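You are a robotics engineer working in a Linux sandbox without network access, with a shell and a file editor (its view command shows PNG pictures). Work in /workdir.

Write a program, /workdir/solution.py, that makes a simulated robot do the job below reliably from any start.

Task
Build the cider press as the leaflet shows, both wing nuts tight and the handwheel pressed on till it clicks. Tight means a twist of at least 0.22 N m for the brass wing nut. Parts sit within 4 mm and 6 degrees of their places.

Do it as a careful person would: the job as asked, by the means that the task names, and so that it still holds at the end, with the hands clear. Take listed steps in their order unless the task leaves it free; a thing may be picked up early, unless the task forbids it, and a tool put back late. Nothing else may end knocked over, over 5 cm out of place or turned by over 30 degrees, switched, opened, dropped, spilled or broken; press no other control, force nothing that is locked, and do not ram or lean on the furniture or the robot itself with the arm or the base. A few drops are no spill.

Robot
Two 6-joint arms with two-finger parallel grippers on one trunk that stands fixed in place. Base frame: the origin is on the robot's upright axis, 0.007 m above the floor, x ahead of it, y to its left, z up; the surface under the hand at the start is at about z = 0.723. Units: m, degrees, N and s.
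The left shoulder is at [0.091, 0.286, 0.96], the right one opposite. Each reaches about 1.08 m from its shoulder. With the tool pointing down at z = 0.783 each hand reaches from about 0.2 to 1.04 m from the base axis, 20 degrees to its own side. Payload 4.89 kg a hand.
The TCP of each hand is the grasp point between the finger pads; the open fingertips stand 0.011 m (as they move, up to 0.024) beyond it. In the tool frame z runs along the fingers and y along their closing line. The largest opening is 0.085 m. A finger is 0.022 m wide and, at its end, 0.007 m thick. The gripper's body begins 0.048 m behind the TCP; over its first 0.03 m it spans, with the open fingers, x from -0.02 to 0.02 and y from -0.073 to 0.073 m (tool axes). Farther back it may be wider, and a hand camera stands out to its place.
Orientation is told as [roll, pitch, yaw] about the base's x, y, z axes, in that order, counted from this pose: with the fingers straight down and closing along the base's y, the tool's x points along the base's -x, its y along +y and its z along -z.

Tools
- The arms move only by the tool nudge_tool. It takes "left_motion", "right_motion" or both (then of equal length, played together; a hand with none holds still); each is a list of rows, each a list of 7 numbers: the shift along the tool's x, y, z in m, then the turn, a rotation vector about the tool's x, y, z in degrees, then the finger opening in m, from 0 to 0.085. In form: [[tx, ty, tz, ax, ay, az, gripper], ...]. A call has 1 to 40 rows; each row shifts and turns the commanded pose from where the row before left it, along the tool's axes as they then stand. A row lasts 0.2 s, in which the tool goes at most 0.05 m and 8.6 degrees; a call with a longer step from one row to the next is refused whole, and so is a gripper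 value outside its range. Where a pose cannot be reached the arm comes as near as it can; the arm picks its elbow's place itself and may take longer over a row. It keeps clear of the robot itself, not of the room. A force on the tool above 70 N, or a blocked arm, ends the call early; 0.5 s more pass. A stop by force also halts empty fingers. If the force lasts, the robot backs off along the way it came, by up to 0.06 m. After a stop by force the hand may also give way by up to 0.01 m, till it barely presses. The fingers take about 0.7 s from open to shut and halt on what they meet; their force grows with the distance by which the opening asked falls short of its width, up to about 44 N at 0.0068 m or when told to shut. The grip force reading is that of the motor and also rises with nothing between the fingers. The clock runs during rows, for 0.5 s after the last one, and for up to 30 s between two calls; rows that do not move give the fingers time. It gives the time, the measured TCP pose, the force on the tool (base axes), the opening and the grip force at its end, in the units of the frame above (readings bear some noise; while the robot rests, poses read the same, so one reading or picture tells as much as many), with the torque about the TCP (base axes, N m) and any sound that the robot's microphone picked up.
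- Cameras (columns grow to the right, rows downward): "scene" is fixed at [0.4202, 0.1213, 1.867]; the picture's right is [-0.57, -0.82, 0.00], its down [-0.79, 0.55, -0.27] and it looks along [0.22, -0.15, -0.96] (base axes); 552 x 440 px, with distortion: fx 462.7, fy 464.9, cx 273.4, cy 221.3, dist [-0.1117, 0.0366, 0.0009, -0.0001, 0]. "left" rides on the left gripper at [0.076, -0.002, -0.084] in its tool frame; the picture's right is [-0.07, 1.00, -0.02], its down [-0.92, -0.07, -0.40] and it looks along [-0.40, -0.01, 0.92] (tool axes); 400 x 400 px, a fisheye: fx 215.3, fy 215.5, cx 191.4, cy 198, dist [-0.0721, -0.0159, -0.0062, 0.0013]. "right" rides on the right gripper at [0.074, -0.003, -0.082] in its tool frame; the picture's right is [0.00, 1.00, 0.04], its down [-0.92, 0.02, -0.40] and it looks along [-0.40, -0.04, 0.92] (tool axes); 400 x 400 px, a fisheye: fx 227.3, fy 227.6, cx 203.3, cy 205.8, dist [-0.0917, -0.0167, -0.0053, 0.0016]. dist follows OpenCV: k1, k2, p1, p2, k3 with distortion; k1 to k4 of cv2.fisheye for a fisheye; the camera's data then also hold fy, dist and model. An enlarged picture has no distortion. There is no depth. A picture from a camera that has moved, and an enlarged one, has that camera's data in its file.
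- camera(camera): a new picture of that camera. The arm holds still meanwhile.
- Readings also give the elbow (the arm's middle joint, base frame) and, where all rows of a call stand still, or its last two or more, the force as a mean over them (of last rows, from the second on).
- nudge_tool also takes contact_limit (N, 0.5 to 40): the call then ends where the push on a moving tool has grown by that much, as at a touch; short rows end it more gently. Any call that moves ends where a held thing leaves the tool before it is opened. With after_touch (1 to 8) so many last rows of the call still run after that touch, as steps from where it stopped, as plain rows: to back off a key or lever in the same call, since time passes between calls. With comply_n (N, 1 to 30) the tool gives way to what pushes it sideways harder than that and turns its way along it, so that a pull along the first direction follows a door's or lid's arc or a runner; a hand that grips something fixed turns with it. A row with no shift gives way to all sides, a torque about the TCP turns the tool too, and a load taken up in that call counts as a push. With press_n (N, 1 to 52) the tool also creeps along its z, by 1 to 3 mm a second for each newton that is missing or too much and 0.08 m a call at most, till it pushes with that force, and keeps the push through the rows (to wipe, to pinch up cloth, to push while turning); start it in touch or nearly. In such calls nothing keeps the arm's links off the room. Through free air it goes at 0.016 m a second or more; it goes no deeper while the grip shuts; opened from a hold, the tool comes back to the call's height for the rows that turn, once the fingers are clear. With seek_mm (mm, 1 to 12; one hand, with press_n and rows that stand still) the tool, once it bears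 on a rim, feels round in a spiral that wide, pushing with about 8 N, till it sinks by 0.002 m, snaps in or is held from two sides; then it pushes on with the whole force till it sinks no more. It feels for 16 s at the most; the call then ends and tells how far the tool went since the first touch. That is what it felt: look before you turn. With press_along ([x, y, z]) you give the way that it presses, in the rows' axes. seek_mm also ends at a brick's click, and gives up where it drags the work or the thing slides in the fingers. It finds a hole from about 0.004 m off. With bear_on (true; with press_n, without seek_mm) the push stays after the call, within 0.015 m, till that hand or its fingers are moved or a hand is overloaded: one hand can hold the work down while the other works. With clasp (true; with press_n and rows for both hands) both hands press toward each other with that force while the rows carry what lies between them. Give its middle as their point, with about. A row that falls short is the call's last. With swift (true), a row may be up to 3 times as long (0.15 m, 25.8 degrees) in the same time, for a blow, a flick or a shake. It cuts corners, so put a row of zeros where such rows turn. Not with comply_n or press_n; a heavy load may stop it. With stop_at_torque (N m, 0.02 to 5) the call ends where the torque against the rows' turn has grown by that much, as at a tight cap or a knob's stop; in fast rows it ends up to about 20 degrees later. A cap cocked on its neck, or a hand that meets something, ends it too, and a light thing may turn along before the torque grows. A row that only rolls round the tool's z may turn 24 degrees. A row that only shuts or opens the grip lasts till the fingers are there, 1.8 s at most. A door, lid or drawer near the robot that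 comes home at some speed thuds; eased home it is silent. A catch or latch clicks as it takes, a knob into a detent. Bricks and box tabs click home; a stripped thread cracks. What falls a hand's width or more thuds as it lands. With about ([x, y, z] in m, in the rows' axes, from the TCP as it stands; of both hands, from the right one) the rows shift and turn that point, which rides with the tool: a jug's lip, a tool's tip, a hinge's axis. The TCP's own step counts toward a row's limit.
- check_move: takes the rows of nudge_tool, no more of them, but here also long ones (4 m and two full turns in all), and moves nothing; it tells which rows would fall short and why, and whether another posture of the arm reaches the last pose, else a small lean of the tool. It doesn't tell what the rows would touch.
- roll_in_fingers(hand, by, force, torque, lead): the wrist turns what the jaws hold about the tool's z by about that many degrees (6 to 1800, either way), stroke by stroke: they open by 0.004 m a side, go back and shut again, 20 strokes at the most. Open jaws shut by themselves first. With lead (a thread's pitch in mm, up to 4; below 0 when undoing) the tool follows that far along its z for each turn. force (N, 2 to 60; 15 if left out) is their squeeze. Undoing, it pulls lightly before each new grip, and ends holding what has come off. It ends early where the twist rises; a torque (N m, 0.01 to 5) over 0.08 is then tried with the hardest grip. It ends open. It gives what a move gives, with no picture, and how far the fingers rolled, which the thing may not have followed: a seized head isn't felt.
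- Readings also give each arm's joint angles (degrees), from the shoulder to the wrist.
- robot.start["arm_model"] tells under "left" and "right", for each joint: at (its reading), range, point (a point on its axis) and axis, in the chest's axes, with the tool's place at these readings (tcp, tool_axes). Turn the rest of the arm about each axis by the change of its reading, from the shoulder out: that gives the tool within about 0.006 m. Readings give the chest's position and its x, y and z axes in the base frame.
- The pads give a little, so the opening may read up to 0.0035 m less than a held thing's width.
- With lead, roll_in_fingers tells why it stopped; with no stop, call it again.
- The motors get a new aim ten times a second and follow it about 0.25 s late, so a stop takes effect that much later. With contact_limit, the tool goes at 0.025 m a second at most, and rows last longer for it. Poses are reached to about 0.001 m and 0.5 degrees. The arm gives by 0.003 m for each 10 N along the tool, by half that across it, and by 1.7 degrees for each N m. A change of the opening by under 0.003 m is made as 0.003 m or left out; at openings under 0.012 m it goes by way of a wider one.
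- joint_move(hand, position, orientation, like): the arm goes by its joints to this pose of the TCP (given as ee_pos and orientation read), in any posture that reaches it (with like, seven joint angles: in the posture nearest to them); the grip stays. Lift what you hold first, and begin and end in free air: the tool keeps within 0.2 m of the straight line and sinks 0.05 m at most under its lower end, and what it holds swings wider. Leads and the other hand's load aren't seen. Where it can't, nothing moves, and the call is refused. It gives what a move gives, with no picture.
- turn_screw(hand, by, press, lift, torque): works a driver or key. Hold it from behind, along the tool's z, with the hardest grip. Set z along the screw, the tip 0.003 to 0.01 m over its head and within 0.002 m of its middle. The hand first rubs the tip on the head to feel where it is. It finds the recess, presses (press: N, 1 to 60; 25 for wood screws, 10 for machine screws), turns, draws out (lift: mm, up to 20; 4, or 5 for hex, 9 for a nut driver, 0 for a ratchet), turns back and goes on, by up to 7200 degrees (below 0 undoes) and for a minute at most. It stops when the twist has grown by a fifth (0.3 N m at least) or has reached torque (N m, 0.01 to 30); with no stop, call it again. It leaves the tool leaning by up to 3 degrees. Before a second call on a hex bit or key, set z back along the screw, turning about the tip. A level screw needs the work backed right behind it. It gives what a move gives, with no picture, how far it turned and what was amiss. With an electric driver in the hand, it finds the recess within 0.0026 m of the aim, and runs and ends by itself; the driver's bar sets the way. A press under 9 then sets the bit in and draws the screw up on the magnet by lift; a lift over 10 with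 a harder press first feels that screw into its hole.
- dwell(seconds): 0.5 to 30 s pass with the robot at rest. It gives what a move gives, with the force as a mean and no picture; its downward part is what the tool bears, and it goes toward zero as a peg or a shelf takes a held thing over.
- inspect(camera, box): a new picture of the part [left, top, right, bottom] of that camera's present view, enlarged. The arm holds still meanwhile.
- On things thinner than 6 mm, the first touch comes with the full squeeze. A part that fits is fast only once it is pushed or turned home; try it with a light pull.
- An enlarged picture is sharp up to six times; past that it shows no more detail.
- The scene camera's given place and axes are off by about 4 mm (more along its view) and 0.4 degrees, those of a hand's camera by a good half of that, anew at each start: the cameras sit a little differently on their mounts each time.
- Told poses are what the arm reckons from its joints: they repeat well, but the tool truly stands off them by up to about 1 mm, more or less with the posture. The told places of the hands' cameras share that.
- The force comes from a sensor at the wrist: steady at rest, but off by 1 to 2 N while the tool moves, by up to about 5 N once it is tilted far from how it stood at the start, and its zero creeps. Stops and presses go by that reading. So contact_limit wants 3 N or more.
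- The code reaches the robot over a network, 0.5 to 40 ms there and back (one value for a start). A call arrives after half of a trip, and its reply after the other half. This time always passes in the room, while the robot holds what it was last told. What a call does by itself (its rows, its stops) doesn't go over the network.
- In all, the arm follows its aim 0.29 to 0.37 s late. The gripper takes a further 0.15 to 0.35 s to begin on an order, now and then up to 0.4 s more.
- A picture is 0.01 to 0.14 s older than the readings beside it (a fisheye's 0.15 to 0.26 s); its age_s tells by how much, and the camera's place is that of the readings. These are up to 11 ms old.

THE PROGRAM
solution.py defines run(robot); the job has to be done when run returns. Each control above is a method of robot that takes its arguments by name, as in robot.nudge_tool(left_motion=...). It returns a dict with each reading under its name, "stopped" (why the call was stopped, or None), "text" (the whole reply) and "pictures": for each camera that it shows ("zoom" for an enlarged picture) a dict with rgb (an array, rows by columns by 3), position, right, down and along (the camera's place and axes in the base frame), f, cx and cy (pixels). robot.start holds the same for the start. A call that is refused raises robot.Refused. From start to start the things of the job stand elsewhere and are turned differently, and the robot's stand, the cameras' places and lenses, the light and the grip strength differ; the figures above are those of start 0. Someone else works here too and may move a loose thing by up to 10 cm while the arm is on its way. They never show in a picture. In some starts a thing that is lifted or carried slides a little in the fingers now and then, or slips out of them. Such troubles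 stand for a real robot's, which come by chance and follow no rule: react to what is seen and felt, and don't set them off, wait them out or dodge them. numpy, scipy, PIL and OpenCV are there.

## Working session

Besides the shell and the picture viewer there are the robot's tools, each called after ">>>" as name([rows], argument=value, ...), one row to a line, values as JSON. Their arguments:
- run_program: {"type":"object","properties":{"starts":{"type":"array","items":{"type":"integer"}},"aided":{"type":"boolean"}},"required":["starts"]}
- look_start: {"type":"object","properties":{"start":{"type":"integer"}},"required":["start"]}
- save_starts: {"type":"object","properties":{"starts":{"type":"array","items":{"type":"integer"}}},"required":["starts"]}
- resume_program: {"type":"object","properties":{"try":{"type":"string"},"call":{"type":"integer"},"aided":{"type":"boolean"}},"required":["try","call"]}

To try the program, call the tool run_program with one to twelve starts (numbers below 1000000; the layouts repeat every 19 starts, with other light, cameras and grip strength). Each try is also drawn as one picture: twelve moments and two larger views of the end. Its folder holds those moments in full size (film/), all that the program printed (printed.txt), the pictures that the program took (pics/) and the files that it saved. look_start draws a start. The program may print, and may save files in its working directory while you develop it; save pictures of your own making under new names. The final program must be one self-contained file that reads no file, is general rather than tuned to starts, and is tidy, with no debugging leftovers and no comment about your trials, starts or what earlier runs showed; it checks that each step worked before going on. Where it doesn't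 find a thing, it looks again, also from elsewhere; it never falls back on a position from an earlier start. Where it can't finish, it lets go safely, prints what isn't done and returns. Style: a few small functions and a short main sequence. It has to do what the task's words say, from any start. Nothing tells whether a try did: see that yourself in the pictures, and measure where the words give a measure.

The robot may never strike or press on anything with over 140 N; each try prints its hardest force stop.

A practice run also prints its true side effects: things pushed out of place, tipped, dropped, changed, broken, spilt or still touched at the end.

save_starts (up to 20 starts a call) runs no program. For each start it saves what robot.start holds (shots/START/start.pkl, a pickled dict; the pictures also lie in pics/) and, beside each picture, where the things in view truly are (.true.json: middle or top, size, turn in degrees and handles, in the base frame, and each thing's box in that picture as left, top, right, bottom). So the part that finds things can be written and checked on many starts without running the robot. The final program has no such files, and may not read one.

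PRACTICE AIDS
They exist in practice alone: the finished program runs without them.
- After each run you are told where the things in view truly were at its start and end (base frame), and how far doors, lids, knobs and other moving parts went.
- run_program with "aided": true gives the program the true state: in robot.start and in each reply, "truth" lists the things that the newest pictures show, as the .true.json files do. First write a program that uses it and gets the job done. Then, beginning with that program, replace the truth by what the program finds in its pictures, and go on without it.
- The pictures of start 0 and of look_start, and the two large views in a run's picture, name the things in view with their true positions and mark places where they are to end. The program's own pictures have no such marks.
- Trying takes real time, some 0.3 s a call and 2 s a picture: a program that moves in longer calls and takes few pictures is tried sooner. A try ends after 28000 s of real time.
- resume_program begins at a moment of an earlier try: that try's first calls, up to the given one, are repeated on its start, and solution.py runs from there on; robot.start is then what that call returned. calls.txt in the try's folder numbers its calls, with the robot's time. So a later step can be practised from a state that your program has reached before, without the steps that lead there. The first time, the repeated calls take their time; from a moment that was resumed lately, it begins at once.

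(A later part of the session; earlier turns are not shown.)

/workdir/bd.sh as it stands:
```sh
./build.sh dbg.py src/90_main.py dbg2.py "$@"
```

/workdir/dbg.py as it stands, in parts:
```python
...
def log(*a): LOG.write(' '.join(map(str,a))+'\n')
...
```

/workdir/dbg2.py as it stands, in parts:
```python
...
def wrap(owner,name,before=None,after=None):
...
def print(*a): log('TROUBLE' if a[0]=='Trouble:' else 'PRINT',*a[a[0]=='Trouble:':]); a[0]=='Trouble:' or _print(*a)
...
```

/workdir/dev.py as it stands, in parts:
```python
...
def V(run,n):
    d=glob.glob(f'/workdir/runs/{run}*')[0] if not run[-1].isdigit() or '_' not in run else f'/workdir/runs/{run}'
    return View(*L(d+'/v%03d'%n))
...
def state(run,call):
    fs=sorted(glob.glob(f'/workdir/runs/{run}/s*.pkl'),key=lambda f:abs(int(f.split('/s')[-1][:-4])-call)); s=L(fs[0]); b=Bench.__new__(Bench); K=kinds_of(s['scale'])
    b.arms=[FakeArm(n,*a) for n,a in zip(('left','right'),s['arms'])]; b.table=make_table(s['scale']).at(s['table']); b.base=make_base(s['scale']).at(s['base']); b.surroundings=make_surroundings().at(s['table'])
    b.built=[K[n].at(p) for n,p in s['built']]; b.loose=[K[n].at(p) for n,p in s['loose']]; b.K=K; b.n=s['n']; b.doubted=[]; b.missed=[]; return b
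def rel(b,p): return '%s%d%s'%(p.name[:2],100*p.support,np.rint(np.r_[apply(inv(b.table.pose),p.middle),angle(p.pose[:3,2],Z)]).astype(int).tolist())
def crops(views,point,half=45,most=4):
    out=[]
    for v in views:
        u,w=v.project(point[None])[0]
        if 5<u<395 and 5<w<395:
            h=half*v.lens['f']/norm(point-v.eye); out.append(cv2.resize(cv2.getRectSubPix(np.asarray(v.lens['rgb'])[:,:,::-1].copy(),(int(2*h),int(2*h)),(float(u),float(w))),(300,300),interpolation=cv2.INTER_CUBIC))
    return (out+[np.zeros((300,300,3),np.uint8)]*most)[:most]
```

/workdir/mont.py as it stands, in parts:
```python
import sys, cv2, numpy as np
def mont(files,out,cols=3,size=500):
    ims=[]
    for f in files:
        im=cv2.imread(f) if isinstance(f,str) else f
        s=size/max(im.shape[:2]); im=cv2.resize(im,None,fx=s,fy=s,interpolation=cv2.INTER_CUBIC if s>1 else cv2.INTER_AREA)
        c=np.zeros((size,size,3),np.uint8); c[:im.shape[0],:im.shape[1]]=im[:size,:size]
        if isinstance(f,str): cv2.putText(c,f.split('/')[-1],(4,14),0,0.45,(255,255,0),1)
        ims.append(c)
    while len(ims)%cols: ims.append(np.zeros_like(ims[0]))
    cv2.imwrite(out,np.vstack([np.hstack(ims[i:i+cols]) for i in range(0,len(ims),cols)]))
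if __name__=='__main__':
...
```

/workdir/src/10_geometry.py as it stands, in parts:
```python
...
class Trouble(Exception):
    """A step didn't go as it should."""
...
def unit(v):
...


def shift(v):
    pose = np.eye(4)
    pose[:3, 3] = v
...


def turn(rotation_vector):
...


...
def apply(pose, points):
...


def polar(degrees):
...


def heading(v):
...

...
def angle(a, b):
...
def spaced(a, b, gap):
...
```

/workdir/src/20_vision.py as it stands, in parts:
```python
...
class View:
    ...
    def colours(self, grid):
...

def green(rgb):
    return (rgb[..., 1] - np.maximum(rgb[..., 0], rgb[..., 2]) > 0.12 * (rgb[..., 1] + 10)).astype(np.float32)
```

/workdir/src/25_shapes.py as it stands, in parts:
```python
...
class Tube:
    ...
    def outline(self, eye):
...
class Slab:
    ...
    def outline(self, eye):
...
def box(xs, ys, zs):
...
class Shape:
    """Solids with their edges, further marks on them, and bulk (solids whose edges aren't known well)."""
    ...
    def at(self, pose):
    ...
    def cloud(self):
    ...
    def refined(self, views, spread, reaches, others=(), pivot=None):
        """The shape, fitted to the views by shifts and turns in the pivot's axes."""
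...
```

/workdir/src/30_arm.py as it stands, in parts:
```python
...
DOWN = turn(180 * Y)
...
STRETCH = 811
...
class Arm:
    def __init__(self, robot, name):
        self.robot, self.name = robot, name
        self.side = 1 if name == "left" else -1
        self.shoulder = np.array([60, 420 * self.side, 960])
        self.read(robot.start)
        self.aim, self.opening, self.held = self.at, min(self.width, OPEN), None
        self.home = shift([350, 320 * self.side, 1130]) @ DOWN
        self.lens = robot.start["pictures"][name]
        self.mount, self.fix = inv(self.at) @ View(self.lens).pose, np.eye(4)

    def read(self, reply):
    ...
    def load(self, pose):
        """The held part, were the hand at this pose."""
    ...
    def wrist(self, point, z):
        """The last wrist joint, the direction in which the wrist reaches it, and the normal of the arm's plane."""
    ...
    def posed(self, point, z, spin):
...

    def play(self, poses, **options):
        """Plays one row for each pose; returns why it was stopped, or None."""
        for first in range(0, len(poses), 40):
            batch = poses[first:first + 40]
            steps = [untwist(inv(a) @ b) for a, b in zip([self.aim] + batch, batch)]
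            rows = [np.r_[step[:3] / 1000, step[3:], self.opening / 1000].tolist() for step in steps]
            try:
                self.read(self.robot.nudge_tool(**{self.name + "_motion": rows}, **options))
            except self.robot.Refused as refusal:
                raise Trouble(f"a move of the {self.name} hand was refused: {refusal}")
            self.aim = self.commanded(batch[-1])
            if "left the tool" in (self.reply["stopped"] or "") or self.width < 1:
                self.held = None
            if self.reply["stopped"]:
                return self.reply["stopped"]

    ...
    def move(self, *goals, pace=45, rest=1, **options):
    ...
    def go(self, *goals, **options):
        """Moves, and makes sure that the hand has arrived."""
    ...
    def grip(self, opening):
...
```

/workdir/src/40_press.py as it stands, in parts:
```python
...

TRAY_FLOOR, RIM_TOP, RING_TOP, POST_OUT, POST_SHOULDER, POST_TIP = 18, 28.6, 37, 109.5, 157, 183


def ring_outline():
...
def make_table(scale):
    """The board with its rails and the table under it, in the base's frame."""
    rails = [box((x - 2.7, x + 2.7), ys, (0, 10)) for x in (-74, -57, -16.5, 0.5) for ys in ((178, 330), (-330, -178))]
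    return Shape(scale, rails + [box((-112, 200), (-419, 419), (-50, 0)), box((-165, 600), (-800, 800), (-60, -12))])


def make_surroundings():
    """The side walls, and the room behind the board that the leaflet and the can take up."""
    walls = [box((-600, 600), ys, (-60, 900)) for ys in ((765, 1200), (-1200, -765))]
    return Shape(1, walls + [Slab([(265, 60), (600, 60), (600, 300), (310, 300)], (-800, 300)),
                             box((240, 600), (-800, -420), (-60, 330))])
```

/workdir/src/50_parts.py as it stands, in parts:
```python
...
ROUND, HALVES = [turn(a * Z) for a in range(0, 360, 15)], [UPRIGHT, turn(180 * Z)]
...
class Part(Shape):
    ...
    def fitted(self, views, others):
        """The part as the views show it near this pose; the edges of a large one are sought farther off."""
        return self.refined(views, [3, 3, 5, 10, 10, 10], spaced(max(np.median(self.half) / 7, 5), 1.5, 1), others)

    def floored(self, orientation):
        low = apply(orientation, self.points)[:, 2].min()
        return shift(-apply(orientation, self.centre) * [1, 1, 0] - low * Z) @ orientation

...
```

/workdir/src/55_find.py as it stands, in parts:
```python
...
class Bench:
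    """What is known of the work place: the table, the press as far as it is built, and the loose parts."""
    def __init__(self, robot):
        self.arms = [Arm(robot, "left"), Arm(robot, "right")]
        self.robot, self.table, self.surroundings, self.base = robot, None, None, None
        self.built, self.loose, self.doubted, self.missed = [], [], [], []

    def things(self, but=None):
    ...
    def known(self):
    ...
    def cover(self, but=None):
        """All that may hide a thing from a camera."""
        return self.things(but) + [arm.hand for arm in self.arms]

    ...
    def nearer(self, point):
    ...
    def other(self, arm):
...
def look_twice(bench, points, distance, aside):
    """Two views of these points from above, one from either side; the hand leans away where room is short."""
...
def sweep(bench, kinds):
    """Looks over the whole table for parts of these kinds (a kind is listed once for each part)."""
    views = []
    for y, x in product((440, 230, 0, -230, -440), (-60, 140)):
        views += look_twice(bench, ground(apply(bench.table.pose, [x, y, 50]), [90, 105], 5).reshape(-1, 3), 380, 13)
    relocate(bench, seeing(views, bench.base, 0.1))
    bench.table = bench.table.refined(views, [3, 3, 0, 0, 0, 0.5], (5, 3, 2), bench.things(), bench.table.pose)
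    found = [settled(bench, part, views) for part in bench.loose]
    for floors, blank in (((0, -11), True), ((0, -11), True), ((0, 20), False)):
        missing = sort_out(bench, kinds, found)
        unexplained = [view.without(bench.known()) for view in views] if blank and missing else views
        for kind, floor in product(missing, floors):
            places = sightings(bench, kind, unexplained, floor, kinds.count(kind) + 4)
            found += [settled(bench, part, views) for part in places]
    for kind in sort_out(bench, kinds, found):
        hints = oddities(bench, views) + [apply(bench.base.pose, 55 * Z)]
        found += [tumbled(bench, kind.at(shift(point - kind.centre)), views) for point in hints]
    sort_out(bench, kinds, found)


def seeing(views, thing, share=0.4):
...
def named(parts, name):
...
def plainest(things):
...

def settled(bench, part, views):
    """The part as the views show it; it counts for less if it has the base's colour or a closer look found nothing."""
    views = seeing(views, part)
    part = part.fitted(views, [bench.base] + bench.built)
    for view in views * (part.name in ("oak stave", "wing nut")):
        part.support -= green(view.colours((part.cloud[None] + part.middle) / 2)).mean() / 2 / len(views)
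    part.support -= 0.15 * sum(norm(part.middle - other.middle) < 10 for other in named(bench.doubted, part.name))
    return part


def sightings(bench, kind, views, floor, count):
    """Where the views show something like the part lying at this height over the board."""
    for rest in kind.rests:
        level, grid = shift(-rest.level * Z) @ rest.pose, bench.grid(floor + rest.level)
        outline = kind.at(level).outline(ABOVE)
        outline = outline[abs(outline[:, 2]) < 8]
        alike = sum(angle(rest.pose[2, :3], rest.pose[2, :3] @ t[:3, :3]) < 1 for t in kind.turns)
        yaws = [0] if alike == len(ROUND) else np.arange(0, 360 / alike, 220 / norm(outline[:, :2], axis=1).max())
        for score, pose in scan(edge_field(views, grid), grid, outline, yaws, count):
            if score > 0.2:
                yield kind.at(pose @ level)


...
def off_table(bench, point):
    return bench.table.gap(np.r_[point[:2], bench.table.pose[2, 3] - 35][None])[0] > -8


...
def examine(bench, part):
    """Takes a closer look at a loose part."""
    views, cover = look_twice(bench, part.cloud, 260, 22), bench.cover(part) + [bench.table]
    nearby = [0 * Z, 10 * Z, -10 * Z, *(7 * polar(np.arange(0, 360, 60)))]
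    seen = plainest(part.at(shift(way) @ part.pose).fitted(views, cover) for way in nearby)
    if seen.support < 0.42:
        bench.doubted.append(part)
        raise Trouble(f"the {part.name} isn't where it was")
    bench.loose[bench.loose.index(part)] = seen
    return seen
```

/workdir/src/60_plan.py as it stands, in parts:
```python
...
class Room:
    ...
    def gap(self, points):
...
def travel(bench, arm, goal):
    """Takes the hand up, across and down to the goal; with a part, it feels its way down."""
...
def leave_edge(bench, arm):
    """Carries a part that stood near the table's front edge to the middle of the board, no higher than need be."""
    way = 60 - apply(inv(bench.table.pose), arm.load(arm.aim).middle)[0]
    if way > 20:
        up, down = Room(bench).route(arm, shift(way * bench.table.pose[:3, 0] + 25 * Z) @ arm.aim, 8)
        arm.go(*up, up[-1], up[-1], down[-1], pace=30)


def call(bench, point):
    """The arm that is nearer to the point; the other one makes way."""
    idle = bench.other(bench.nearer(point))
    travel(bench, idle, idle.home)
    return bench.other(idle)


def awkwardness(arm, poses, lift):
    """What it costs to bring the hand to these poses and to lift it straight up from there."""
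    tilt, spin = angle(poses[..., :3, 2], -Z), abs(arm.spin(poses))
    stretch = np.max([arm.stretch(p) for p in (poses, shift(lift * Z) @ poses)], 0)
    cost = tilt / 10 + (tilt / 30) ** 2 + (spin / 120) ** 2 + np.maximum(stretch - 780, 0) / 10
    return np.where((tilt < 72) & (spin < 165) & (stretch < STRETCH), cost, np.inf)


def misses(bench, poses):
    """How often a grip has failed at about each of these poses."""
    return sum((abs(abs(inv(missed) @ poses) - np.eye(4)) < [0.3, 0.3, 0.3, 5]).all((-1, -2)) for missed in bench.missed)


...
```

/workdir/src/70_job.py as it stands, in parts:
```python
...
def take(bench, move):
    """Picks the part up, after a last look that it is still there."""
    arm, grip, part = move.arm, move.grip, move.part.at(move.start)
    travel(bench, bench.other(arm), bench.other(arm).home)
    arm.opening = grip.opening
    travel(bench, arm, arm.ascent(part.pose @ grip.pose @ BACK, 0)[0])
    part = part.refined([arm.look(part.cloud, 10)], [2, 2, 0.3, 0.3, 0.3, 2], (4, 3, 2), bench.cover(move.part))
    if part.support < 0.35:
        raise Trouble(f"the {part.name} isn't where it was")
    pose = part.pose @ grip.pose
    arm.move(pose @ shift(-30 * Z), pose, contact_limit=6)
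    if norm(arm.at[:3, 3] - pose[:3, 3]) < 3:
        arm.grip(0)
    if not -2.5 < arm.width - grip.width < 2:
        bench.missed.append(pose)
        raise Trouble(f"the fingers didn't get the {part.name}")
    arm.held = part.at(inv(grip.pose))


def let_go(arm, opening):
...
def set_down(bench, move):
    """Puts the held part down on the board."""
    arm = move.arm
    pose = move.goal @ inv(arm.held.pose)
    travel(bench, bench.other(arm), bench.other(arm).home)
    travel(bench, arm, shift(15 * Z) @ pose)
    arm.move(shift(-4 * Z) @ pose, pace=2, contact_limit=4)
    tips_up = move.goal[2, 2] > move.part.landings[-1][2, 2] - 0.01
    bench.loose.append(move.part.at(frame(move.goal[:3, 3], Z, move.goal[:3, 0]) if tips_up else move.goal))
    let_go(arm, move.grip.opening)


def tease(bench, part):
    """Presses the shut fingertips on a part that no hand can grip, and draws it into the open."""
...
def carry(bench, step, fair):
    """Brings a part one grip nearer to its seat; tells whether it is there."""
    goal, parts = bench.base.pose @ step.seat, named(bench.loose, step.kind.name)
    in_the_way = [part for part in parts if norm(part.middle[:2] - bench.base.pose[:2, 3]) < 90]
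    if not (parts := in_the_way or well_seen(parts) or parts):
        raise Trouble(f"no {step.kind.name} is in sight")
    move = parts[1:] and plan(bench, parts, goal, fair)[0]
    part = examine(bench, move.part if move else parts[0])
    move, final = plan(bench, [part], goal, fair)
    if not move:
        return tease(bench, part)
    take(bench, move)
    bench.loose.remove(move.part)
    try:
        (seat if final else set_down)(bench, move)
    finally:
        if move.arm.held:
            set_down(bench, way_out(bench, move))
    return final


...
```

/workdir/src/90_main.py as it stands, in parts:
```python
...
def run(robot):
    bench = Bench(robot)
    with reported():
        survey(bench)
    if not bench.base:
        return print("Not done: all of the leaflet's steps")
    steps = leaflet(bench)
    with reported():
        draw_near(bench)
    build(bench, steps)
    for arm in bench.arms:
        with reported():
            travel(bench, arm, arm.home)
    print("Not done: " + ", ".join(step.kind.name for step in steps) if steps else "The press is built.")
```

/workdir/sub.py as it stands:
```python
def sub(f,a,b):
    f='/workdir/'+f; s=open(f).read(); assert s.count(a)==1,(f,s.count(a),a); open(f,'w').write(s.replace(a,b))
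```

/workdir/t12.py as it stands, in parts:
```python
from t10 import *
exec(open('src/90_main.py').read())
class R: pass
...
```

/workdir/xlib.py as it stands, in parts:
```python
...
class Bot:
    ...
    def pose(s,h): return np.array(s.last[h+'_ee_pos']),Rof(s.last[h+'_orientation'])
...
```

```bash
cd /workdir && export OMP_NUM_THREADS=1 && python - <<'E'
from sub import sub
sub('src/20_vision.py','''def green(rgb):
    return (rgb[..., 1] - np.maximum(rgb[..., 0], rgb[..., 2]) > 0.12 * (rgb[..., 1] + 10)).astype(np.float32)
''','''def green(rgb):
    return (rgb[..., 1] - np.maximum(rgb[..., 0], rgb[..., 2]) > 0.12 * (rgb[..., 1] + 10)).astype(np.float32)


def tawny(rgb):
    return rgb[..., 0] - rgb[..., 2] > 0.3 * (rgb[..., 0] + 10)
''')
sub('src/50_parts.py','''        """The part as the views show it near this pose; the edges of a large one are sought farther off."""
        return self.refined(views, [3, 3, 5, 10, 10, 10], spaced(max(np.median(self.half) / 7, 5), 1.5, 1), others)
''','''        """The part as the views show it near this pose; oak and brass have to show their colour, too."""
        part = self.refined(views, [3, 3, 5, 10, 10, 10], spaced(max(np.median(self.half) / 7, 5), 1.5, 1), others)
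        if views and self.name in ("oak stave", "wing nut"):
            inside = (3 * part.cloud[None] + part.middle) / 4
            part.support -= np.mean([~tawny(view.colours(inside)) for view in views]) / 2
        return part
''')
sub('src/55_find.py','''    """The part as the views show it; it counts for less if it has the base's colour or a closer look found nothing."""
    views = seeing(views, part)
    part = part.fitted(views, [bench.base] + bench.built)
    for view in views * (part.name in ("oak stave", "wing nut")):
        part.support -= green(view.colours((part.cloud[None] + part.middle) / 2)).mean() / 2 / len(views)
''','''    """The part as the views show it; it counts for less where a closer look has found nothing."""
    part = part.fitted(seeing(views, part), [bench.base] + bench.built)
''')
sub('src/55_find.py','''        return self.things(but) + [arm.hand for arm in self.arms]''','''        return [thing for thing in self.known() if thing is not but] + [arm.hand for arm in self.arms]''')
sub('src/55_find.py','''        self.robot, self.table, self.surroundings, self.base = robot, None, None, None
''','''        self.robot, self.table, self.surroundings, self.base, self.footing = robot, None, None, None, np.eye(4)
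''')
sub('src/55_find.py','''    bench.table = bench.table.refined(views, [3, 3, 0, 0, 0, 0.5], (5, 3, 2), bench.things(), bench.table.pose)
''','''    relocate_board(bench, views)
''')
sub('src/55_find.py','''def settled(bench''','''def relocate_board(bench, views):
    """Finds the board again: it has stayed where it was, or has slid with the press on it."""
    fitted = lambda pose: bench.table.at(pose).refined(views, [3, 3, 0, 0, 0, 0.5], (5, 3, 2), bench.things(), pose)
    bench.table = plainest(map(fitted, (bench.table.pose, bench.base.pose @ bench.footing)))
    bench.footing = inv(bench.base.pose) @ bench.table.pose


def settled(bench''')
sub('src/55_find.py','kinds.count(kind) + 4)','kinds.count(kind) + 8)')
sub('src/55_find.py','''        yaws = [0] if alike == len(ROUND) else np.arange(0, 360 / alike, 220 / norm(outline[:, :2], axis=1).max())
''','''        step = min(220 / norm(outline[:, :2], axis=1).max(), 10)
        yaws = [0] if alike == len(ROUND) else np.arange(0, 360 / alike, step)
''')
sub('src/55_find.py','''    return bench.table.gap(np.r_[point[:2], bench.table.pose[2, 3] - 35][None])[0] > -8''','''    return bench.surroundings.gap(np.r_[point[:2], bench.table.pose[2, 3] - 35][None])[0] > -6''')
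sub('src/40_press.py','''    return Shape(scale, rails + [box((-112, 200), (-419, 419), (-50, 0)), box((-165, 600), (-800, 800), (-60, -12))])
''','''    return Shape(scale, rails + [box((-112, 200), (-419, 419), (-50, 0))], bulk=[TABLE_TOP])
''')
sub('src/40_press.py','''    """The side walls, and the room behind the board that the leaflet and the can take up."""''','''    """The table, the side walls, and the room behind the board that the leaflet and the can take up."""''')
sub('src/40_press.py','''                             box((240, 600), (-800, -420), (-60, 330))])''','''                             box((240, 600), (-800, -420), (-60, 330)), TABLE_TOP])''')
sub('src/40_press.py','''109.5, 157, 183
''','''109.5, 157, 183
TABLE_TOP = box((-165, 600), (-800, 800), (-60, -12))
''')
sub('src/60_plan.py','''bench.table.pose[:3, 0] + 25 * Z)''','''bench.table.pose[:3, 0] + 46 * Z)''')
sub('src/60_plan.py','''    """What it costs to bring the hand to these poses and to lift it straight up from there."""
    tilt, spin = angle(poses[..., :3, 2], -Z), abs(arm.spin(poses))
''','''    """What it costs to bring the hand to these poses and to lift it straight up from there."""
    tilt, spin = angle(poses[..., :3, 2], -Z), abs(arm.spin(poses))
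    across = -arm.side * heading(arm.wrist(poses[..., :3, 3], poses[..., :3, 2])[0] - arm.shoulder)
''')
sub('src/60_plan.py','(spin < 165) & (stretch < STRETCH)','(spin < 165) & (across < 50) & (stretch < STRETCH)')
sub('src/70_job.py','''    if norm(arm.at[:3, 3] - pose[:3, 3]) < 3:
        arm.grip(0)
    if not -2.5 < arm.width - grip.width < 2:
''','''    unloaded = arm.torque
    if norm(arm.at[:3, 3] - pose[:3, 3]) < 3:
        arm.grip(0)
    if not -2.5 < arm.width - grip.width < 2 or abs(arm.torque - unloaded)[2] > 0.45:
''')
sub('src/70_job.py','''    let_go(arm, move.grip.opening)


def tease''','''    bench.loose[-1].support = move.part.support
    let_go(arm, move.grip.opening)


def tease''')
sub('src/70_job.py','''    if not move:
        return tease(bench, part)
''','''    if not move or sum(part.gap(pose[None, :3, 3])[0] < 28 for pose in bench.missed) % 3 == 2:
        return tease(bench, part)
''')
E
grep -h "mv take" runs/02[129]*/log.txt | awk '{for(i=1;i<=NF;i++) if($i=="Tz") print ($(i+1)<0?-$(i+1):$(i+1)), $(i+3)}' | sort -n | tail -8 | tr '\n' ';'
python t16.py 029_start116 330 129;  python t16.py 029_start111 20 13
```

```text
0.14 10.4;0.15 0.0;0.19 9.5;0.21 10.8;0.27 10.0;0.27 20.7;0.28 9.6;0.7 10.1;Traceback (most recent call last):
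  File "/workdir/t16.py", line 11, in <module>
    if __name__=='__main__': resweep(sys.argv[1],int(sys.argv[2]),int(sys.argv[3]))
                             ~~~~~~~^^^^^^^^^^^^^^^^^^^^^^^^^^^^^^^^^^^^^^^^^^^^^^^
  File "/workdir/t16.py", line 9, in resweep
    it=iter([views]+[[]]*20); dev.look_twice=lambda *a:next(it); t=time.time(); T=b.table.pose; sweep(b,[b.K[n] for n in names])
                                                                                                ~~~~~^^^^^^^^^^^^^^^^^^^^^^^^^^^
  File "/workdir/src/55_find.py", line 75, in sweep
    relocate_board(bench, views)
    ~~~~~~~~~~~~~~^^^^^^^^^^^^^^
  File "/workdir/src/55_find.py", line 120, in relocate_board
    bench.table = plainest(map(fitted, (bench.table.pose, bench.base.pose @ bench.footing)))
                                                                            ^^^^^^^^^^^^^
AttributeError: 'Bench' object has no attribute 'footing'
Traceback (most recent call last):
  File "/workdir/t16.py", line 11, in <module>
    if __name__=='__main__': resweep(sys.argv[1],int(sys.argv[2]),int(sys.argv[3]))
                             ~~~~~~~^^^^^^^^^^^^^^^^^^^^^^^^^^^^^^^^^^^^^^^^^^^^^^^
  File "/workdir/t16.py", line 9, in resweep
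    it=iter([views]+[[]]*20); dev.look_twice=lambda *a:next(it); t=time.time(); T=b.table.pose; sweep(b,[b.K[n] for n in names])
                                                                                                ~~~~~^^^^^^^^^^^^^^^^^^^^^^^^^^^
  File "/workdir/src/55_find.py", line 75, in sweep
    relocate_board(bench, views)
    ~~~~~~~~~~~~~~^^^^^^^^^^^^^^
  File "/workdir/src/55_find.py", line 120, in relocate_board
    bench.table = plainest(map(fitted, (bench.table.pose, bench.base.pose @ bench.footing)))
                                                                            ^^^^^^^^^^^^^
AttributeError: 'Bench' object has no attribute 'footing'
```

```bash
cd /workdir && export OMP_NUM_THREADS=1 && python - <<'E'
from sub import sub
sub('dev.py','b.doubted=[]; b.missed=[]; return b','b.doubted=[]; b.missed=[]; b.footing=inv(b.base.pose)@b.table.pose\n    for p in b.loose: p.support=.7\n    return b')
sub('src/70_job.py','''        bench.missed.append(pose)
        raise''','''        bench.missed.append((part.middle, pose))
        raise''')
sub('src/70_job.py','''    bench.missed.append(pose)
    arm.grip(0)''','''    bench.missed.append((part.middle, pose))
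    arm.grip(0)''')
sub('src/70_job.py','sum(part.gap(pose[None, :3, 3])[0] < 28 for pose in bench.missed) % 3 == 2','sum(norm(part.middle - place) < 10 for place, _ in bench.missed) % 3 == 2')
sub('src/60_plan.py','''    return sum((abs(abs(inv(missed) @ poses) - np.eye(4)) < [0.3, 0.3, 0.3, 5]).all((-1, -2)) for missed in bench.missed)''','''    return sum((abs(abs(inv(pose) @ poses) - np.eye(4)) < [0.3, 0.3, 0.3, 5]).all((-1, -2)) for _, pose in bench.missed)''')
E
python t16.py 029_start116 330 129 &  python t16.py 029_start111 20 13; wait
```

```text
029_start111 57 s 19 of 19 table [-0.76 -0.3  -0.04] 0.34 ['oa56[-64, 301, 47, 0]', 'wi58[-4, 385, 7, 87]', 'wi55[23, -211, 7, 95]']
029_start116 148 s 11 of 11 table [12.74 -3.45  1.75] 0.37 ['oa79[16, -228, 20, 102]', 'oa74[92, 115, 10, 90]', 'ha69[-122, -368, 5, 42]', 'wi68[-110, 426, -4, 91]', 'oa64[-34, -334, 4, 90]', 'oa46[-51, -246, 51, 1]', 'oa43[-51, -186, 45, 1]', 'oa41[-52, -207, 48, 2]', 'wi55[-146, -270, -4, 92]']
```

```bash
cd /workdir && export OMP_NUM_THREADS=1 && python - <<'E'
from sub import sub
sub('src/50_parts.py','''    def floored(self''','''    def sought(self, views, others):
        """The best fit from this pose and from poses that are shifted or tilted a little."""
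        top, compass = shift(max(self.cloud, key=lambda point: point[2])), 7 * polar(np.arange(0, 360, 60))
        nudges = [shift(way) for way in (0 * Z, 10 * Z, -10 * Z, *compass)] + [top @ turn(a) @ inv(top) for a in compass]
        return plainest(self.at(nudge @ self.pose).fitted(views, others) for nudge in nudges)

    def floored(self''')
sub('src/55_find.py','''    views, cover = look_twice(bench, part.cloud, 260, 22), bench.cover(part) + [bench.table]
    nearby = [0 * Z, 10 * Z, -10 * Z, *(7 * polar(np.arange(0, 360, 60)))]
    seen = plainest(part.at(shift(way) @ part.pose).fitted(views, cover) for way in nearby)
''','''    seen = part.sought(look_twice(bench, part.cloud, 260, 22), bench.cover(part) + [bench.table])
''')
sub('src/55_find.py','''    part = part.fitted(seeing(views, part), [bench.base] + bench.built)
''','''    views, cover = seeing(views, part), [bench.base] + bench.built
    part = part.fitted(views, cover)
    if 0.37 < part.support < 0.55:
        part = part.sought(views, cover)
''')
E
python t16.py 029_start116 330 129 &  python t16.py 029_start116 610 225; wait; python t16.py 029_start116 804 309 & python t16.py 028_start105 9999 84; wait
```

```text
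029_start116 196 s 8 of 9 table [ 2.43  0.18 -0.13] 0.23 ['wi77[-114, 423, -4, 90]', 'oa64[202, 183, 8, 86]', 'oa47[-41, -185, 45, 8]', 'oa58[14, -357, 11, 99]', 'wi52[-127, -274, -4, 89]']
029_start116 203 s 11 of 11 table [12.74 -3.45  1.75] 0.37 ['oa79[16, -228, 20, 102]', 'oa74[92, 115, 10, 90]', 'ha69[-122, -367, 5, 42]', 'wi68[-110, 426, -4, 91]', 'oa65[-34, -334, 4, 90]', 'oa46[-51, -186, 46, 1]', 'wi55[-146, -270, -4, 92]']
028_start105 61 s 19 of 19 table [0.02 0.01 0.02] 0.42 ['wi70[-53, 443, -3, 90]', 'oa53[-32, 218, 48, 3]', 'dr67[13, 294, 12, 156]', 'wi66[20, -177, 8, 90]']
029_start116 93 s 7 of 8 table [ 2.42 -0.15 -0.15] 0.25 ['wi79[-114, 423, -3, 90]', 'oa60[-43, -271, 6, 90]', 'wi56[-127, -274, -3, 93]', 'oa55[14, -357, 11, 99]']
```

```bash
cd /workdir && export OMP_NUM_THREADS=1 && cat > t42.py <<'E'
from dev import *
run='029_start116'
b=state(run,610); ims=[]
for n0,pt in ((225,(202,183,8)),(225,(-35,-215,45)),(309,(-35,-215,45))):
    views=[V(run,n) for n in range(n0,n0+20)]
    ims+=crops(views,apply(b.table.pose,pt),75,2)
mont(ims,'v/m.png',3,400)
E
python t42.py
```

```text
(no output)
```

View /workdir/v/m.png

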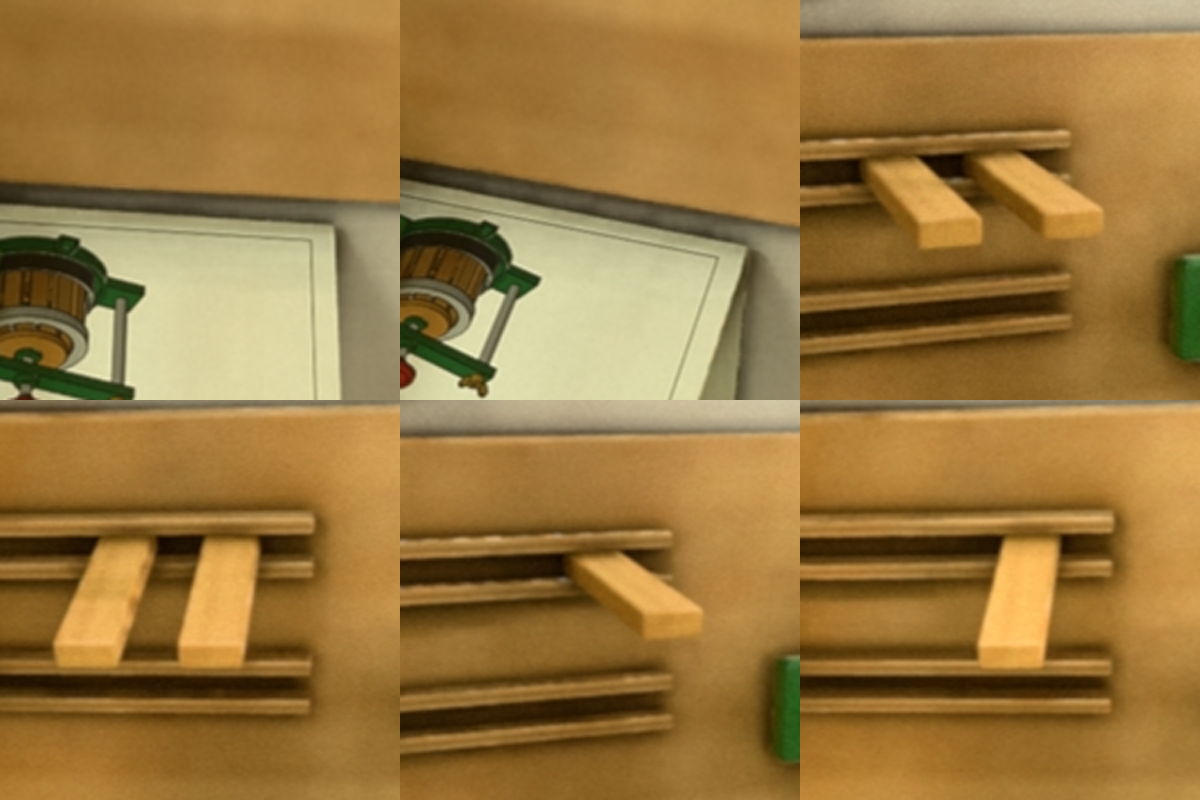

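```bash
cd /workdir && export OMP_NUM_THREADS=1 && grep SWEEP runs/029_start116/log.txt | head -2 | cut -c1-250; python - <<'E'
from sub import sub
sub('src/70_job.py','''        bench.missed.append((part.middle, pose))
        raise''','''        bench.missed.append((part.middle, pose))
        bench.doubted += [part] * (arm.width < 1)
        raise''')
sub('src/55_find.py','''    part.support -= 0.15 * sum(norm(part.middle - other.middle) < 10 for other in named(bench.doubted, part.name))
''','''    for other in named(bench.doubted, part.name):
        if norm(part.middle - other.middle) < 10:
            part.support = (part.support + 2 * 0.38) / 3
''')
sub('src/55_find.py','where a closer look has found nothing.','where a closer look or a grip has found nothing.')
sub('src/30_arm.py','''        self.lens = robot.start["pictures"][name]
''','''        self.lens, self.posture = robot.start["pictures"][name], robot.start[name + "_joint angles"]
''')
sub('src/30_arm.py','''            try:
                self.read(self.robot.nudge_tool(**{self.name + "_motion": rows}, **options))
            except self.robot.Refused as refusal:
                raise Trouble(f"a move of the {self.name} hand was refused: {refusal}")
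''','''            self.order(self.robot.nudge_tool, **{self.name + "_motion": rows}, **options)
''')
sub('src/30_arm.py','''    def play(self, poses''','''    def order(self, control, **arguments):
        try:
            self.read(control(**arguments))
        except self.robot.Refused as refusal:
            raise Trouble(f"a move of the {self.name} hand was refused: {refusal}")

    def swing_home(self):
        position = (self.home[:3, 3] / 1000).tolist()
        self.order(self.robot.joint_move, hand=self.name, position=position, orientation=[0, 0, 0], like=self.posture)
        self.aim = self.at

    def play(self, poses''')
sub('src/60_plan.py','''def call(bench, point):
    """The arm that is nearer to the point; the other one makes way."""
    idle = bench.other(bench.nearer(point))
    travel(bench, idle, idle.home)
    return bench.other(idle)
''','''def make_way(bench, arm):
    """Takes the hand home; by its joints, if it gets stuck high in the air."""
    try:
        travel(bench, arm, arm.home)
    except Trouble:
        if arm.reply["stopped"] or arm.at[2, 3] < bench.table.pose[2, 3] + 200:
            raise
        arm.swing_home()


def call(bench, point):
    """The arm that is nearer to the point; the other one makes way."""
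    make_way(bench, bench.other(bench.nearer(point)))
    return bench.nearer(point)
''')
s=open('src/70_job.py').read().replace('travel(bench, bench.other(arm), bench.other(arm).home)','make_way(bench, bench.other(arm))'); open('src/70_job.py','w').write(s)
sub('src/90_main.py','travel(bench, arm, arm.home)','make_way(bench, arm)')
E
cat > e13.py <<'E'
def run(robot):
    b=Bench(robot); l,r=b.arms
    for a in b.arms: a.move(a.home)
    z=unit(np.array([1,-0.1,-1.])); p=l.posed(np.array([640,-380,960]),z,-26)
    print(l.move(shift([650,0,1100])@DOWN, l.posed(np.array([700,-250,1000]),z,-26), p), l.at[:3,3].round())
    print(l.move(shift([-40,10,170])@p, l.home), l.at[:3,3].round())
    print(l.move(l.home), l.at[:3,3].round())
    l.swing_home(); print(l.at.round(2)[:3].tolist(), l.reply['left_joint angles'])
    l.go(shift([650,200,1100])@DOWN); print('ok')
E
./build.sh e13.py
```

```text
SWEEP 13 19 of 19 wi57[-126, -278, -3, 90] oa53[-65, -206, 49, 0] wi73[-109, 420, -1, 86]
SWEEP 50 17 of 17 wi56[-126, -278, -3, 89] oa51[-65, -206, 49, 0] wi72[-109, 420, -2, 85] oa82[92, 115, 10, 90]
```

>>> run_program(starts=[114], aided=true)

```text
start 114: the program ran to its end; ended at 17 s after 7 calls; force stops 0; side effects: none; picture: runs/030_start114/film.png
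truly, at the start (base frame, m): drain plate middle [0.847, 0.181, 0.748], turned -119.0 degrees; black foot hoop middle [0.875, 0.337, 0.751], turned -79.0 degrees; steel top hoop middle [0.83, -0.452, 0.742], turned -153.0 degrees; screw beam middle [0.894, -0.01, 0.78], turned -84.0 degrees; oak stave middle [0.672, 0.188, 0.786], turned 89.0 degrees; oak stave middle [0.673, 0.24, 0.786], turned 88.0 degrees; oak stave middle [0.657, 0.306, 0.786], turned -87.0 degrees; oak stave middle [0.71, 0.194, 0.786], turned -107.0 degrees; oak stave middle [0.713, 0.252, 0.786], turned 76.0 degrees; oak stave middle [0.717, 0.318, 0.786], turned 82.0 degrees; oak stave middle [0.637, -0.205, 0.786], turned 93.0 degrees; oak stave middle [0.641, -0.273, 0.786], turned 92.0 degrees; oak stave middle [0.658, -0.329, 0.786], turned 89.0 degrees; oak stave middle [0.719, -0.229, 0.786], turned 90.0 degrees; oak stave middle [0.718, -0.272, 0.786], turned 85.0 degrees; oak stave middle [0.717, -0.34, 0.786], turned 92.0 degrees
truly, at the end (base frame, m): drain plate middle [0.847, 0.181, 0.748], turned -119.0 degrees; black foot hoop middle [0.875, 0.337, 0.751], turned -79.0 degrees; steel top hoop middle [0.83, -0.452, 0.742], turned -153.0 degrees; screw beam middle [0.894, -0.01, 0.78], turned -84.0 degrees; oak stave middle [0.672, 0.188, 0.786], turned 89.0 degrees; oak stave middle [0.673, 0.24, 0.786], turned 88.0 degrees; oak stave middle [0.657, 0.306, 0.786], turned -87.0 degrees; oak stave middle [0.71, 0.194, 0.786], turned -107.0 degrees; oak stave middle [0.713, 0.252, 0.786], turned 76.0 degrees; oak stave middle [0.717, 0.318, 0.786], turned 82.0 degrees; oak stave middle [0.637, -0.205, 0.786], turned 93.0 degrees; oak stave middle [0.641, -0.273, 0.786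], turned 92.0 degrees; oak stave middle [0.658, -0.329, 0.786], turned 89.0 degrees; oak stave middle [0.719, -0.229, 0.786], turned 90.0 degrees; oak stave middle [0.718, -0.272, 0.786], turned 85.0 degrees; oak stave middle [0.717, -0.34, 0.786], turned 92.0 degrees
None [ 640. -380.  960.]
None [ 632. -378. 1000.]
None [ 631. -377. 1000.]
[[-1.0, 0.0, 0.0, 349.9], [0.0, 1.0, -0.0, 320.0], [-0.0, 0.0, -1.0, 1129.8]] [-6.9, -30.3, 0.0, 113.8, 83.6, 90.0, -7.1]
ok
```

```bash
cd /workdir && cat > e14.py <<'E'
# stress test: drops parts at random moments of a carry
S=dict(rng=None,left=None,n=0,b=None,per={})
RATE={'oak stave':.25,'wing nut':.2}; MOST=7
def _tk(r,bench,move):
    S['b']=bench; S['rng']=S['rng'] or np.random.default_rng(int(bench.base.pose[0,3]*100)); S['left']=None
    n=move.part.name; k=len(bench.built)
    if move.cost and S['n']<MOST and S['per'].get(k,0)<1 and S['rng'].random()<RATE.get(n,.5):
        S['left']=int(S['rng'].integers(3,30))
wrap(G,'take',after=_tk)
_order=Arm.order
def _dropping(arm,control,**a):
    key=arm.name+'_motion'; names=[f.name for f in traceback.extract_stack()]
    if S['left'] is not None and arm.held and key in a and ('travel' in names or 'leave_edge' in names):
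        rows=a[key]
        if 'contact_limit' in a: S['left']=min(S['left'],0) if S['rng'].random()<.3 else 999
        if S['left']<len(rows):
            k=S['left']; S['left']=None; S['n']+=1; S['per'][len(S['b'].built)]=1
            w=min(arm.width+7,85)/1000; rows=rows[:k]+[r[:6]+[w] for r in (rows[k:]+[[0]*7]*4)[:4]]
            name=arm.held.name; _order(arm,control,**{key:rows})
            log('DROP',name,apply(inv(S['b'].base.pose),arm.load(arm.at).middle).round())
            _order(arm,control,**{key:[[0]*7]})
            arm.reply=dict(arm.reply,stopped='TEST left the tool'); return
        S['left']-=len(rows)
    _order(arm,control,**a)
Arm.order=_dropping
E
./bd.sh e14.py
```

```text
(no output)
```

>>> run_program(starts=[117,118,119,120], aided=true)

```text
start 117: the program ran to its end; ended at 2501 s after 1005 calls; force stops 0; side effects: none; picture: runs/031_start117/film.png
truly, at the start (base frame, m): drain plate middle [0.848, 0.276, 0.746], turned 165.0 degrees; black foot hoop middle [0.907, 0.444, 0.75], turned 121.0 degrees; steel top hoop middle [0.869, -0.239, 0.742], turned -21.0 degrees; screw beam middle [0.904, 0.081, 0.778], turned 99.0 degrees; oak stave middle [0.7, 0.277, 0.783], turned 85.0 degrees; oak stave middle [0.704, 0.324, 0.783], turned 87.0 degrees; oak stave middle [0.726, 0.382, 0.783], turned 87.0 degrees; oak stave middle [0.738, 0.278, 0.783], turned 76.0 degrees; oak stave middle [0.762, 0.328, 0.783], turned 87.0 degrees; oak stave middle [0.749, 0.385, 0.783], turned 94.0 degrees; oak stave middle [0.666, -0.102, 0.783], turned 86.0 degrees; oak stave middle [0.638, -0.161, 0.783], turned 82.0 degrees; oak stave middle [0.636, -0.244, 0.783], turned 81.0 degrees; oak stave middle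 [0.705, -0.117, 0.783], turned 87.0 degrees; oak stave middle [0.698, -0.158, 0.783], turned 97.0 degrees; oak stave middle [0.694, -0.221, 0.783], turned -91.0 degrees
truly, at the end (base frame, m): drain plate middle [0.749, 0.076, 0.764], turned 148.0 degrees; black foot hoop middle [0.748, 0.077, 0.768], turned 32.0 degrees; steel top hoop middle [0.748, 0.076, 0.846], turned 4.0 degrees; screw beam middle [0.748, 0.076, 0.904], turned 85.0 degrees; oak stave middle [0.768, 0.128, 0.801], turned -20.0 degrees; oak stave middle [0.739, 0.131, 0.801], turned 10.0 degrees; oak stave middle [0.694, 0.067, 0.801], turned 100.0 degrees; oak stave middle [0.803, 0.086, 0.801], turned 100.0 degrees; oak stave middle [0.791, 0.111, 0.801], turned 130.0 degrees; oak stave middle [0.706, 0.042, 0.801], turned -50.0 degrees; oak stave middle [0.758, 0.022, 0.801], turned -170.0 degrees; oak stave middle [0.697, 0.095, 0.801], turned 70.0 degrees; oak stave middle [0.729, 0.024, 0.801], turned 160.0 degrees; oak stave middle [0.8, 0.058, 0.801], turned -110.0 degrees; oak stave middle [0.784, 0.034, 0.801], turned 40.0 degrees; oak stave middle [0.713, 0.119, 0.801], turned -140.0 degrees
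The press is built.

start 118: the program ran to its end; ended at 3425 s after 1213 calls; force stops 10, the hardest at 80 N; side effects: none; picture: runs/031_start118/film.png
truly, at the start (base frame, m): drain plate middle [0.936, 0.233, 0.762], turned 140.0 degrees; black foot hoop middle [0.976, 0.469, 0.762], turned -113.0 degrees; steel top hoop middle [0.869, -0.407, 0.757], turned -43.0 degrees; screw beam middle [0.941, 0.028, 0.794], turned 86.0 degrees; oak stave middle [0.751, 0.244, 0.8], turned 84.0 degrees; oak stave middle [0.74, 0.295, 0.8], turned 86.0 degrees; oak stave middle [0.763, 0.35, 0.8], turned 84.0 degrees; oak stave middle [0.807, 0.201, 0.8], turned -85.0 degrees; oak stave middle [0.813, 0.274, 0.8], turned -94.0 degrees; oak stave middle [0.798, 0.353, 0.8], turned 80.0 degrees; oak stave middle [0.685, -0.165, 0.8], turned 103.0 degrees; oak stave middle [0.704, -0.216, 0.8], turned 84.0 degrees; oak stave middle [0.681, -0.267, 0.8], turned 83.0 degrees; oak stave middle [0.767, -0.164, 0.8], turned 85.0 degrees; oak stave middle [0.761, -0.221, 0.8], turned 84.0 degrees; oak stave middle [0.732, -0.291, 0.8], turned -93.0 degrees
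truly, at the end (base frame, m): drain plate middle [0.796, 0.033, 0.78], turned 122.0 degrees; black foot hoop middle [0.798, 0.032, 0.784], turned -130.0 degrees; steel top hoop middle [0.869, -0.408, 0.756], turned -43.0 degrees; screw beam middle [0.941, 0.028, 0.794], turned 86.0 degrees; oak stave middle [0.801, 0.02, 0.792], turned 49.0 degrees; oak stave middle [0.762, 0.075, 0.818], turned 39.0 degrees; oak stave middle [0.789, 0.086, 0.818], turned 9.0 degrees; oak stave middle [0.817, 0.083, 0.818], turned -21.0 degrees; oak stave middle [0.841, 0.066, 0.818], turned -51.0 degrees; oak stave middle [0.852, 0.04, 0.818], turned 99.0 degrees; oak stave middle [0.807, -0.023, 0.818], turned -171.0 degrees; oak stave middle [0.745, 0.052, 0.818], turned 69.0 degrees; oak stave middle [0.778, -0.021, 0.818], turned -21.0 degrees; oak stave middle [0.85, 0.012, 0.818], turned -111.0 degrees; oak stave middle [0.833, -0.012, 0.818], turned -141.0 degrees; oak stave middle [0.742, 0.022, 0.818], turned 99.0 degrees
Not done: oak stave, steel top hoop, screw beam, wing nut, wing nut, handwheel

start 119: the program ran to its end; ended at 3525 s after 1413 calls; force stops 0; side effects: none; picture: runs/031_start119/film.png
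truly, at the start (base frame, m): drain plate middle [0.854, 0.359, 0.753], turned 42.0 degrees; black foot hoop middle [0.88, 0.552, 0.756], turned 3.0 degrees; steel top hoop middle [0.884, -0.29, 0.746], turned 76.0 degrees; screw beam middle [0.912, 0.178, 0.785], turned -75.0 degrees; oak stave middle [0.687, 0.349, 0.791], turned 95.0 degrees; oak stave middle [0.685, 0.4, 0.791], turned -89.0 degrees; oak stave middle [0.681, 0.474, 0.791], turned 92.0 degrees; oak stave middle [0.746, 0.344, 0.791], turned -86.0 degrees; oak stave middle [0.743, 0.402, 0.791], turned 93.0 degrees; oak stave middle [0.716, 0.461, 0.791], turned 103.0 degrees; oak stave middle [0.706, -0.056, 0.791], turned 93.0 degrees; oak stave middle [0.709, -0.114, 0.791], turned 93.0 degrees; oak stave middle [0.693, -0.194, 0.791], turned 105.0 degrees; oak stave middle [0.744, -0.044, 0.791], turned 78.0 degrees; oak stave middle [0.767, -0.112, 0.791], turned 93.0 degrees; oak stave middle [0.749, -0.15, 0.791], turned 111.0 degrees
truly, at the end (base frame, m): drain plate middle [0.764, 0.147, 0.772], turned 26.0 degrees; black foot hoop middle [0.764, 0.146, 0.775], turned -56.0 degrees; steel top hoop middle [0.764, 0.146, 0.855], turned 117.0 degrees; screw beam middle [0.765, 0.147, 0.914], turned -87.0 degrees; oak stave middle [0.727, 0.105, 0.809], turned 139.0 degrees; oak stave middle [0.723, 0.184, 0.809], turned -132.0 degrees; oak stave middle [0.753, 0.091, 0.809], turned -12.0 degrees; oak stave middle [0.802, 0.188, 0.809], turned -42.0 degrees; oak stave middle [0.807, 0.109, 0.809], turned 48.0 degrees; oak stave middle [0.709, 0.158, 0.809], turned 78.0 degrees; oak stave middle [0.711, 0.129, 0.809], turned 108.0 degrees; oak stave middle [0.747, 0.2, 0.809], turned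 -162.0 degrees; oak stave middle [0.782, 0.092, 0.809], turned -162.0 degrees; oak stave middle [0.776, 0.202, 0.809], turned -12.0 degrees; oak stave middle [0.818, 0.164, 0.809], turned -72.0 degrees; oak stave middle [0.82, 0.135, 0.809], turned 78.0 degrees
Not done: wing nut, handwheel

start 120: the program ran to its end; ended at 3680 s after 1252 calls; force stops 3, the hardest at 86 N; side effects: none; picture: runs/031_start120/film.png
truly, at the start (base frame, m): drain plate middle [0.884, 0.163, 0.745], turned -151.0 degrees; black foot hoop middle [0.898, 0.368, 0.749], turned 127.0 degrees; steel top hoop middle [0.831, -0.464, 0.741], turned 74.0 degrees; screw beam middle [0.929, -0.031, 0.777], turned 84.0 degrees; oak stave middle [0.708, 0.132, 0.783], turned 85.0 degrees; oak stave middle [0.687, 0.214, 0.783], turned -86.0 degrees; oak stave middle [0.72, 0.275, 0.783], turned -97.0 degrees; oak stave middle [0.769, 0.154, 0.783], turned 86.0 degrees; oak stave middle [0.755, 0.2, 0.783], turned -93.0 degrees; oak stave middle [0.76, 0.292, 0.783], turned 97.0 degrees; oak stave middle [0.681, -0.237, 0.783], turned -91.0 degrees; oak stave middle [0.656, -0.276, 0.783], turned 85.0 degrees; oak stave middle [0.693, -0.344, 0.783], turned 84.0 degrees; oak stave middle [0.739, -0.241, 0.783], turned 86.0 degrees; oak stave middle [0.735, -0.299, 0.783], turned 86.0 degrees; oak stave middle [0.73, -0.357, 0.783], turned -96.0 degrees
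truly, at the end (base frame, m): drain plate middle [0.764, -0.044, 0.764], turned -160.0 degrees; black foot hoop middle [0.763, -0.044, 0.767], turned 75.0 degrees; steel top hoop middle [0.831, -0.464, 0.741], turned 74.0 degrees; screw beam middle [0.929, -0.031, 0.777], turned 84.0 degrees; oak stave middle [0.721, -0.081, 0.802], turned 131.0 degrees; oak stave middle [0.853, 0.279, 0.783], turned 11.0 degrees; oak stave middle [0.745, -0.097, 0.802], turned 161.0 degrees; oak stave middle [0.8, -0.087, 0.802], turned 41.0 degrees; oak stave middle [0.819, -0.034, 0.802], turned 101.0 degrees; oak stave middle [0.806, -0.007, 0.802], turned -49.0 degrees; oak stave middle [0.753, 0.011, 0.802], turned -169.0 degrees; oak stave middle [0.709, -0.054, 0.802], turned -79.0 degrees; oak stave middle [0.743, -0.045, 0.775], turned -147.0 degrees; oak stave middle [0.817, -0.063, 0.802], turned -109.0 degrees; oak stave middle [0.783, 0.008, 0.802], turned -19.0 degrees; oak stave middle [0.774, -0.1, 0.802], turned 11.0 degrees
Not done: oak stave, oak stave, steel top hoop, screw beam, wing nut, wing nut, handwheel
```

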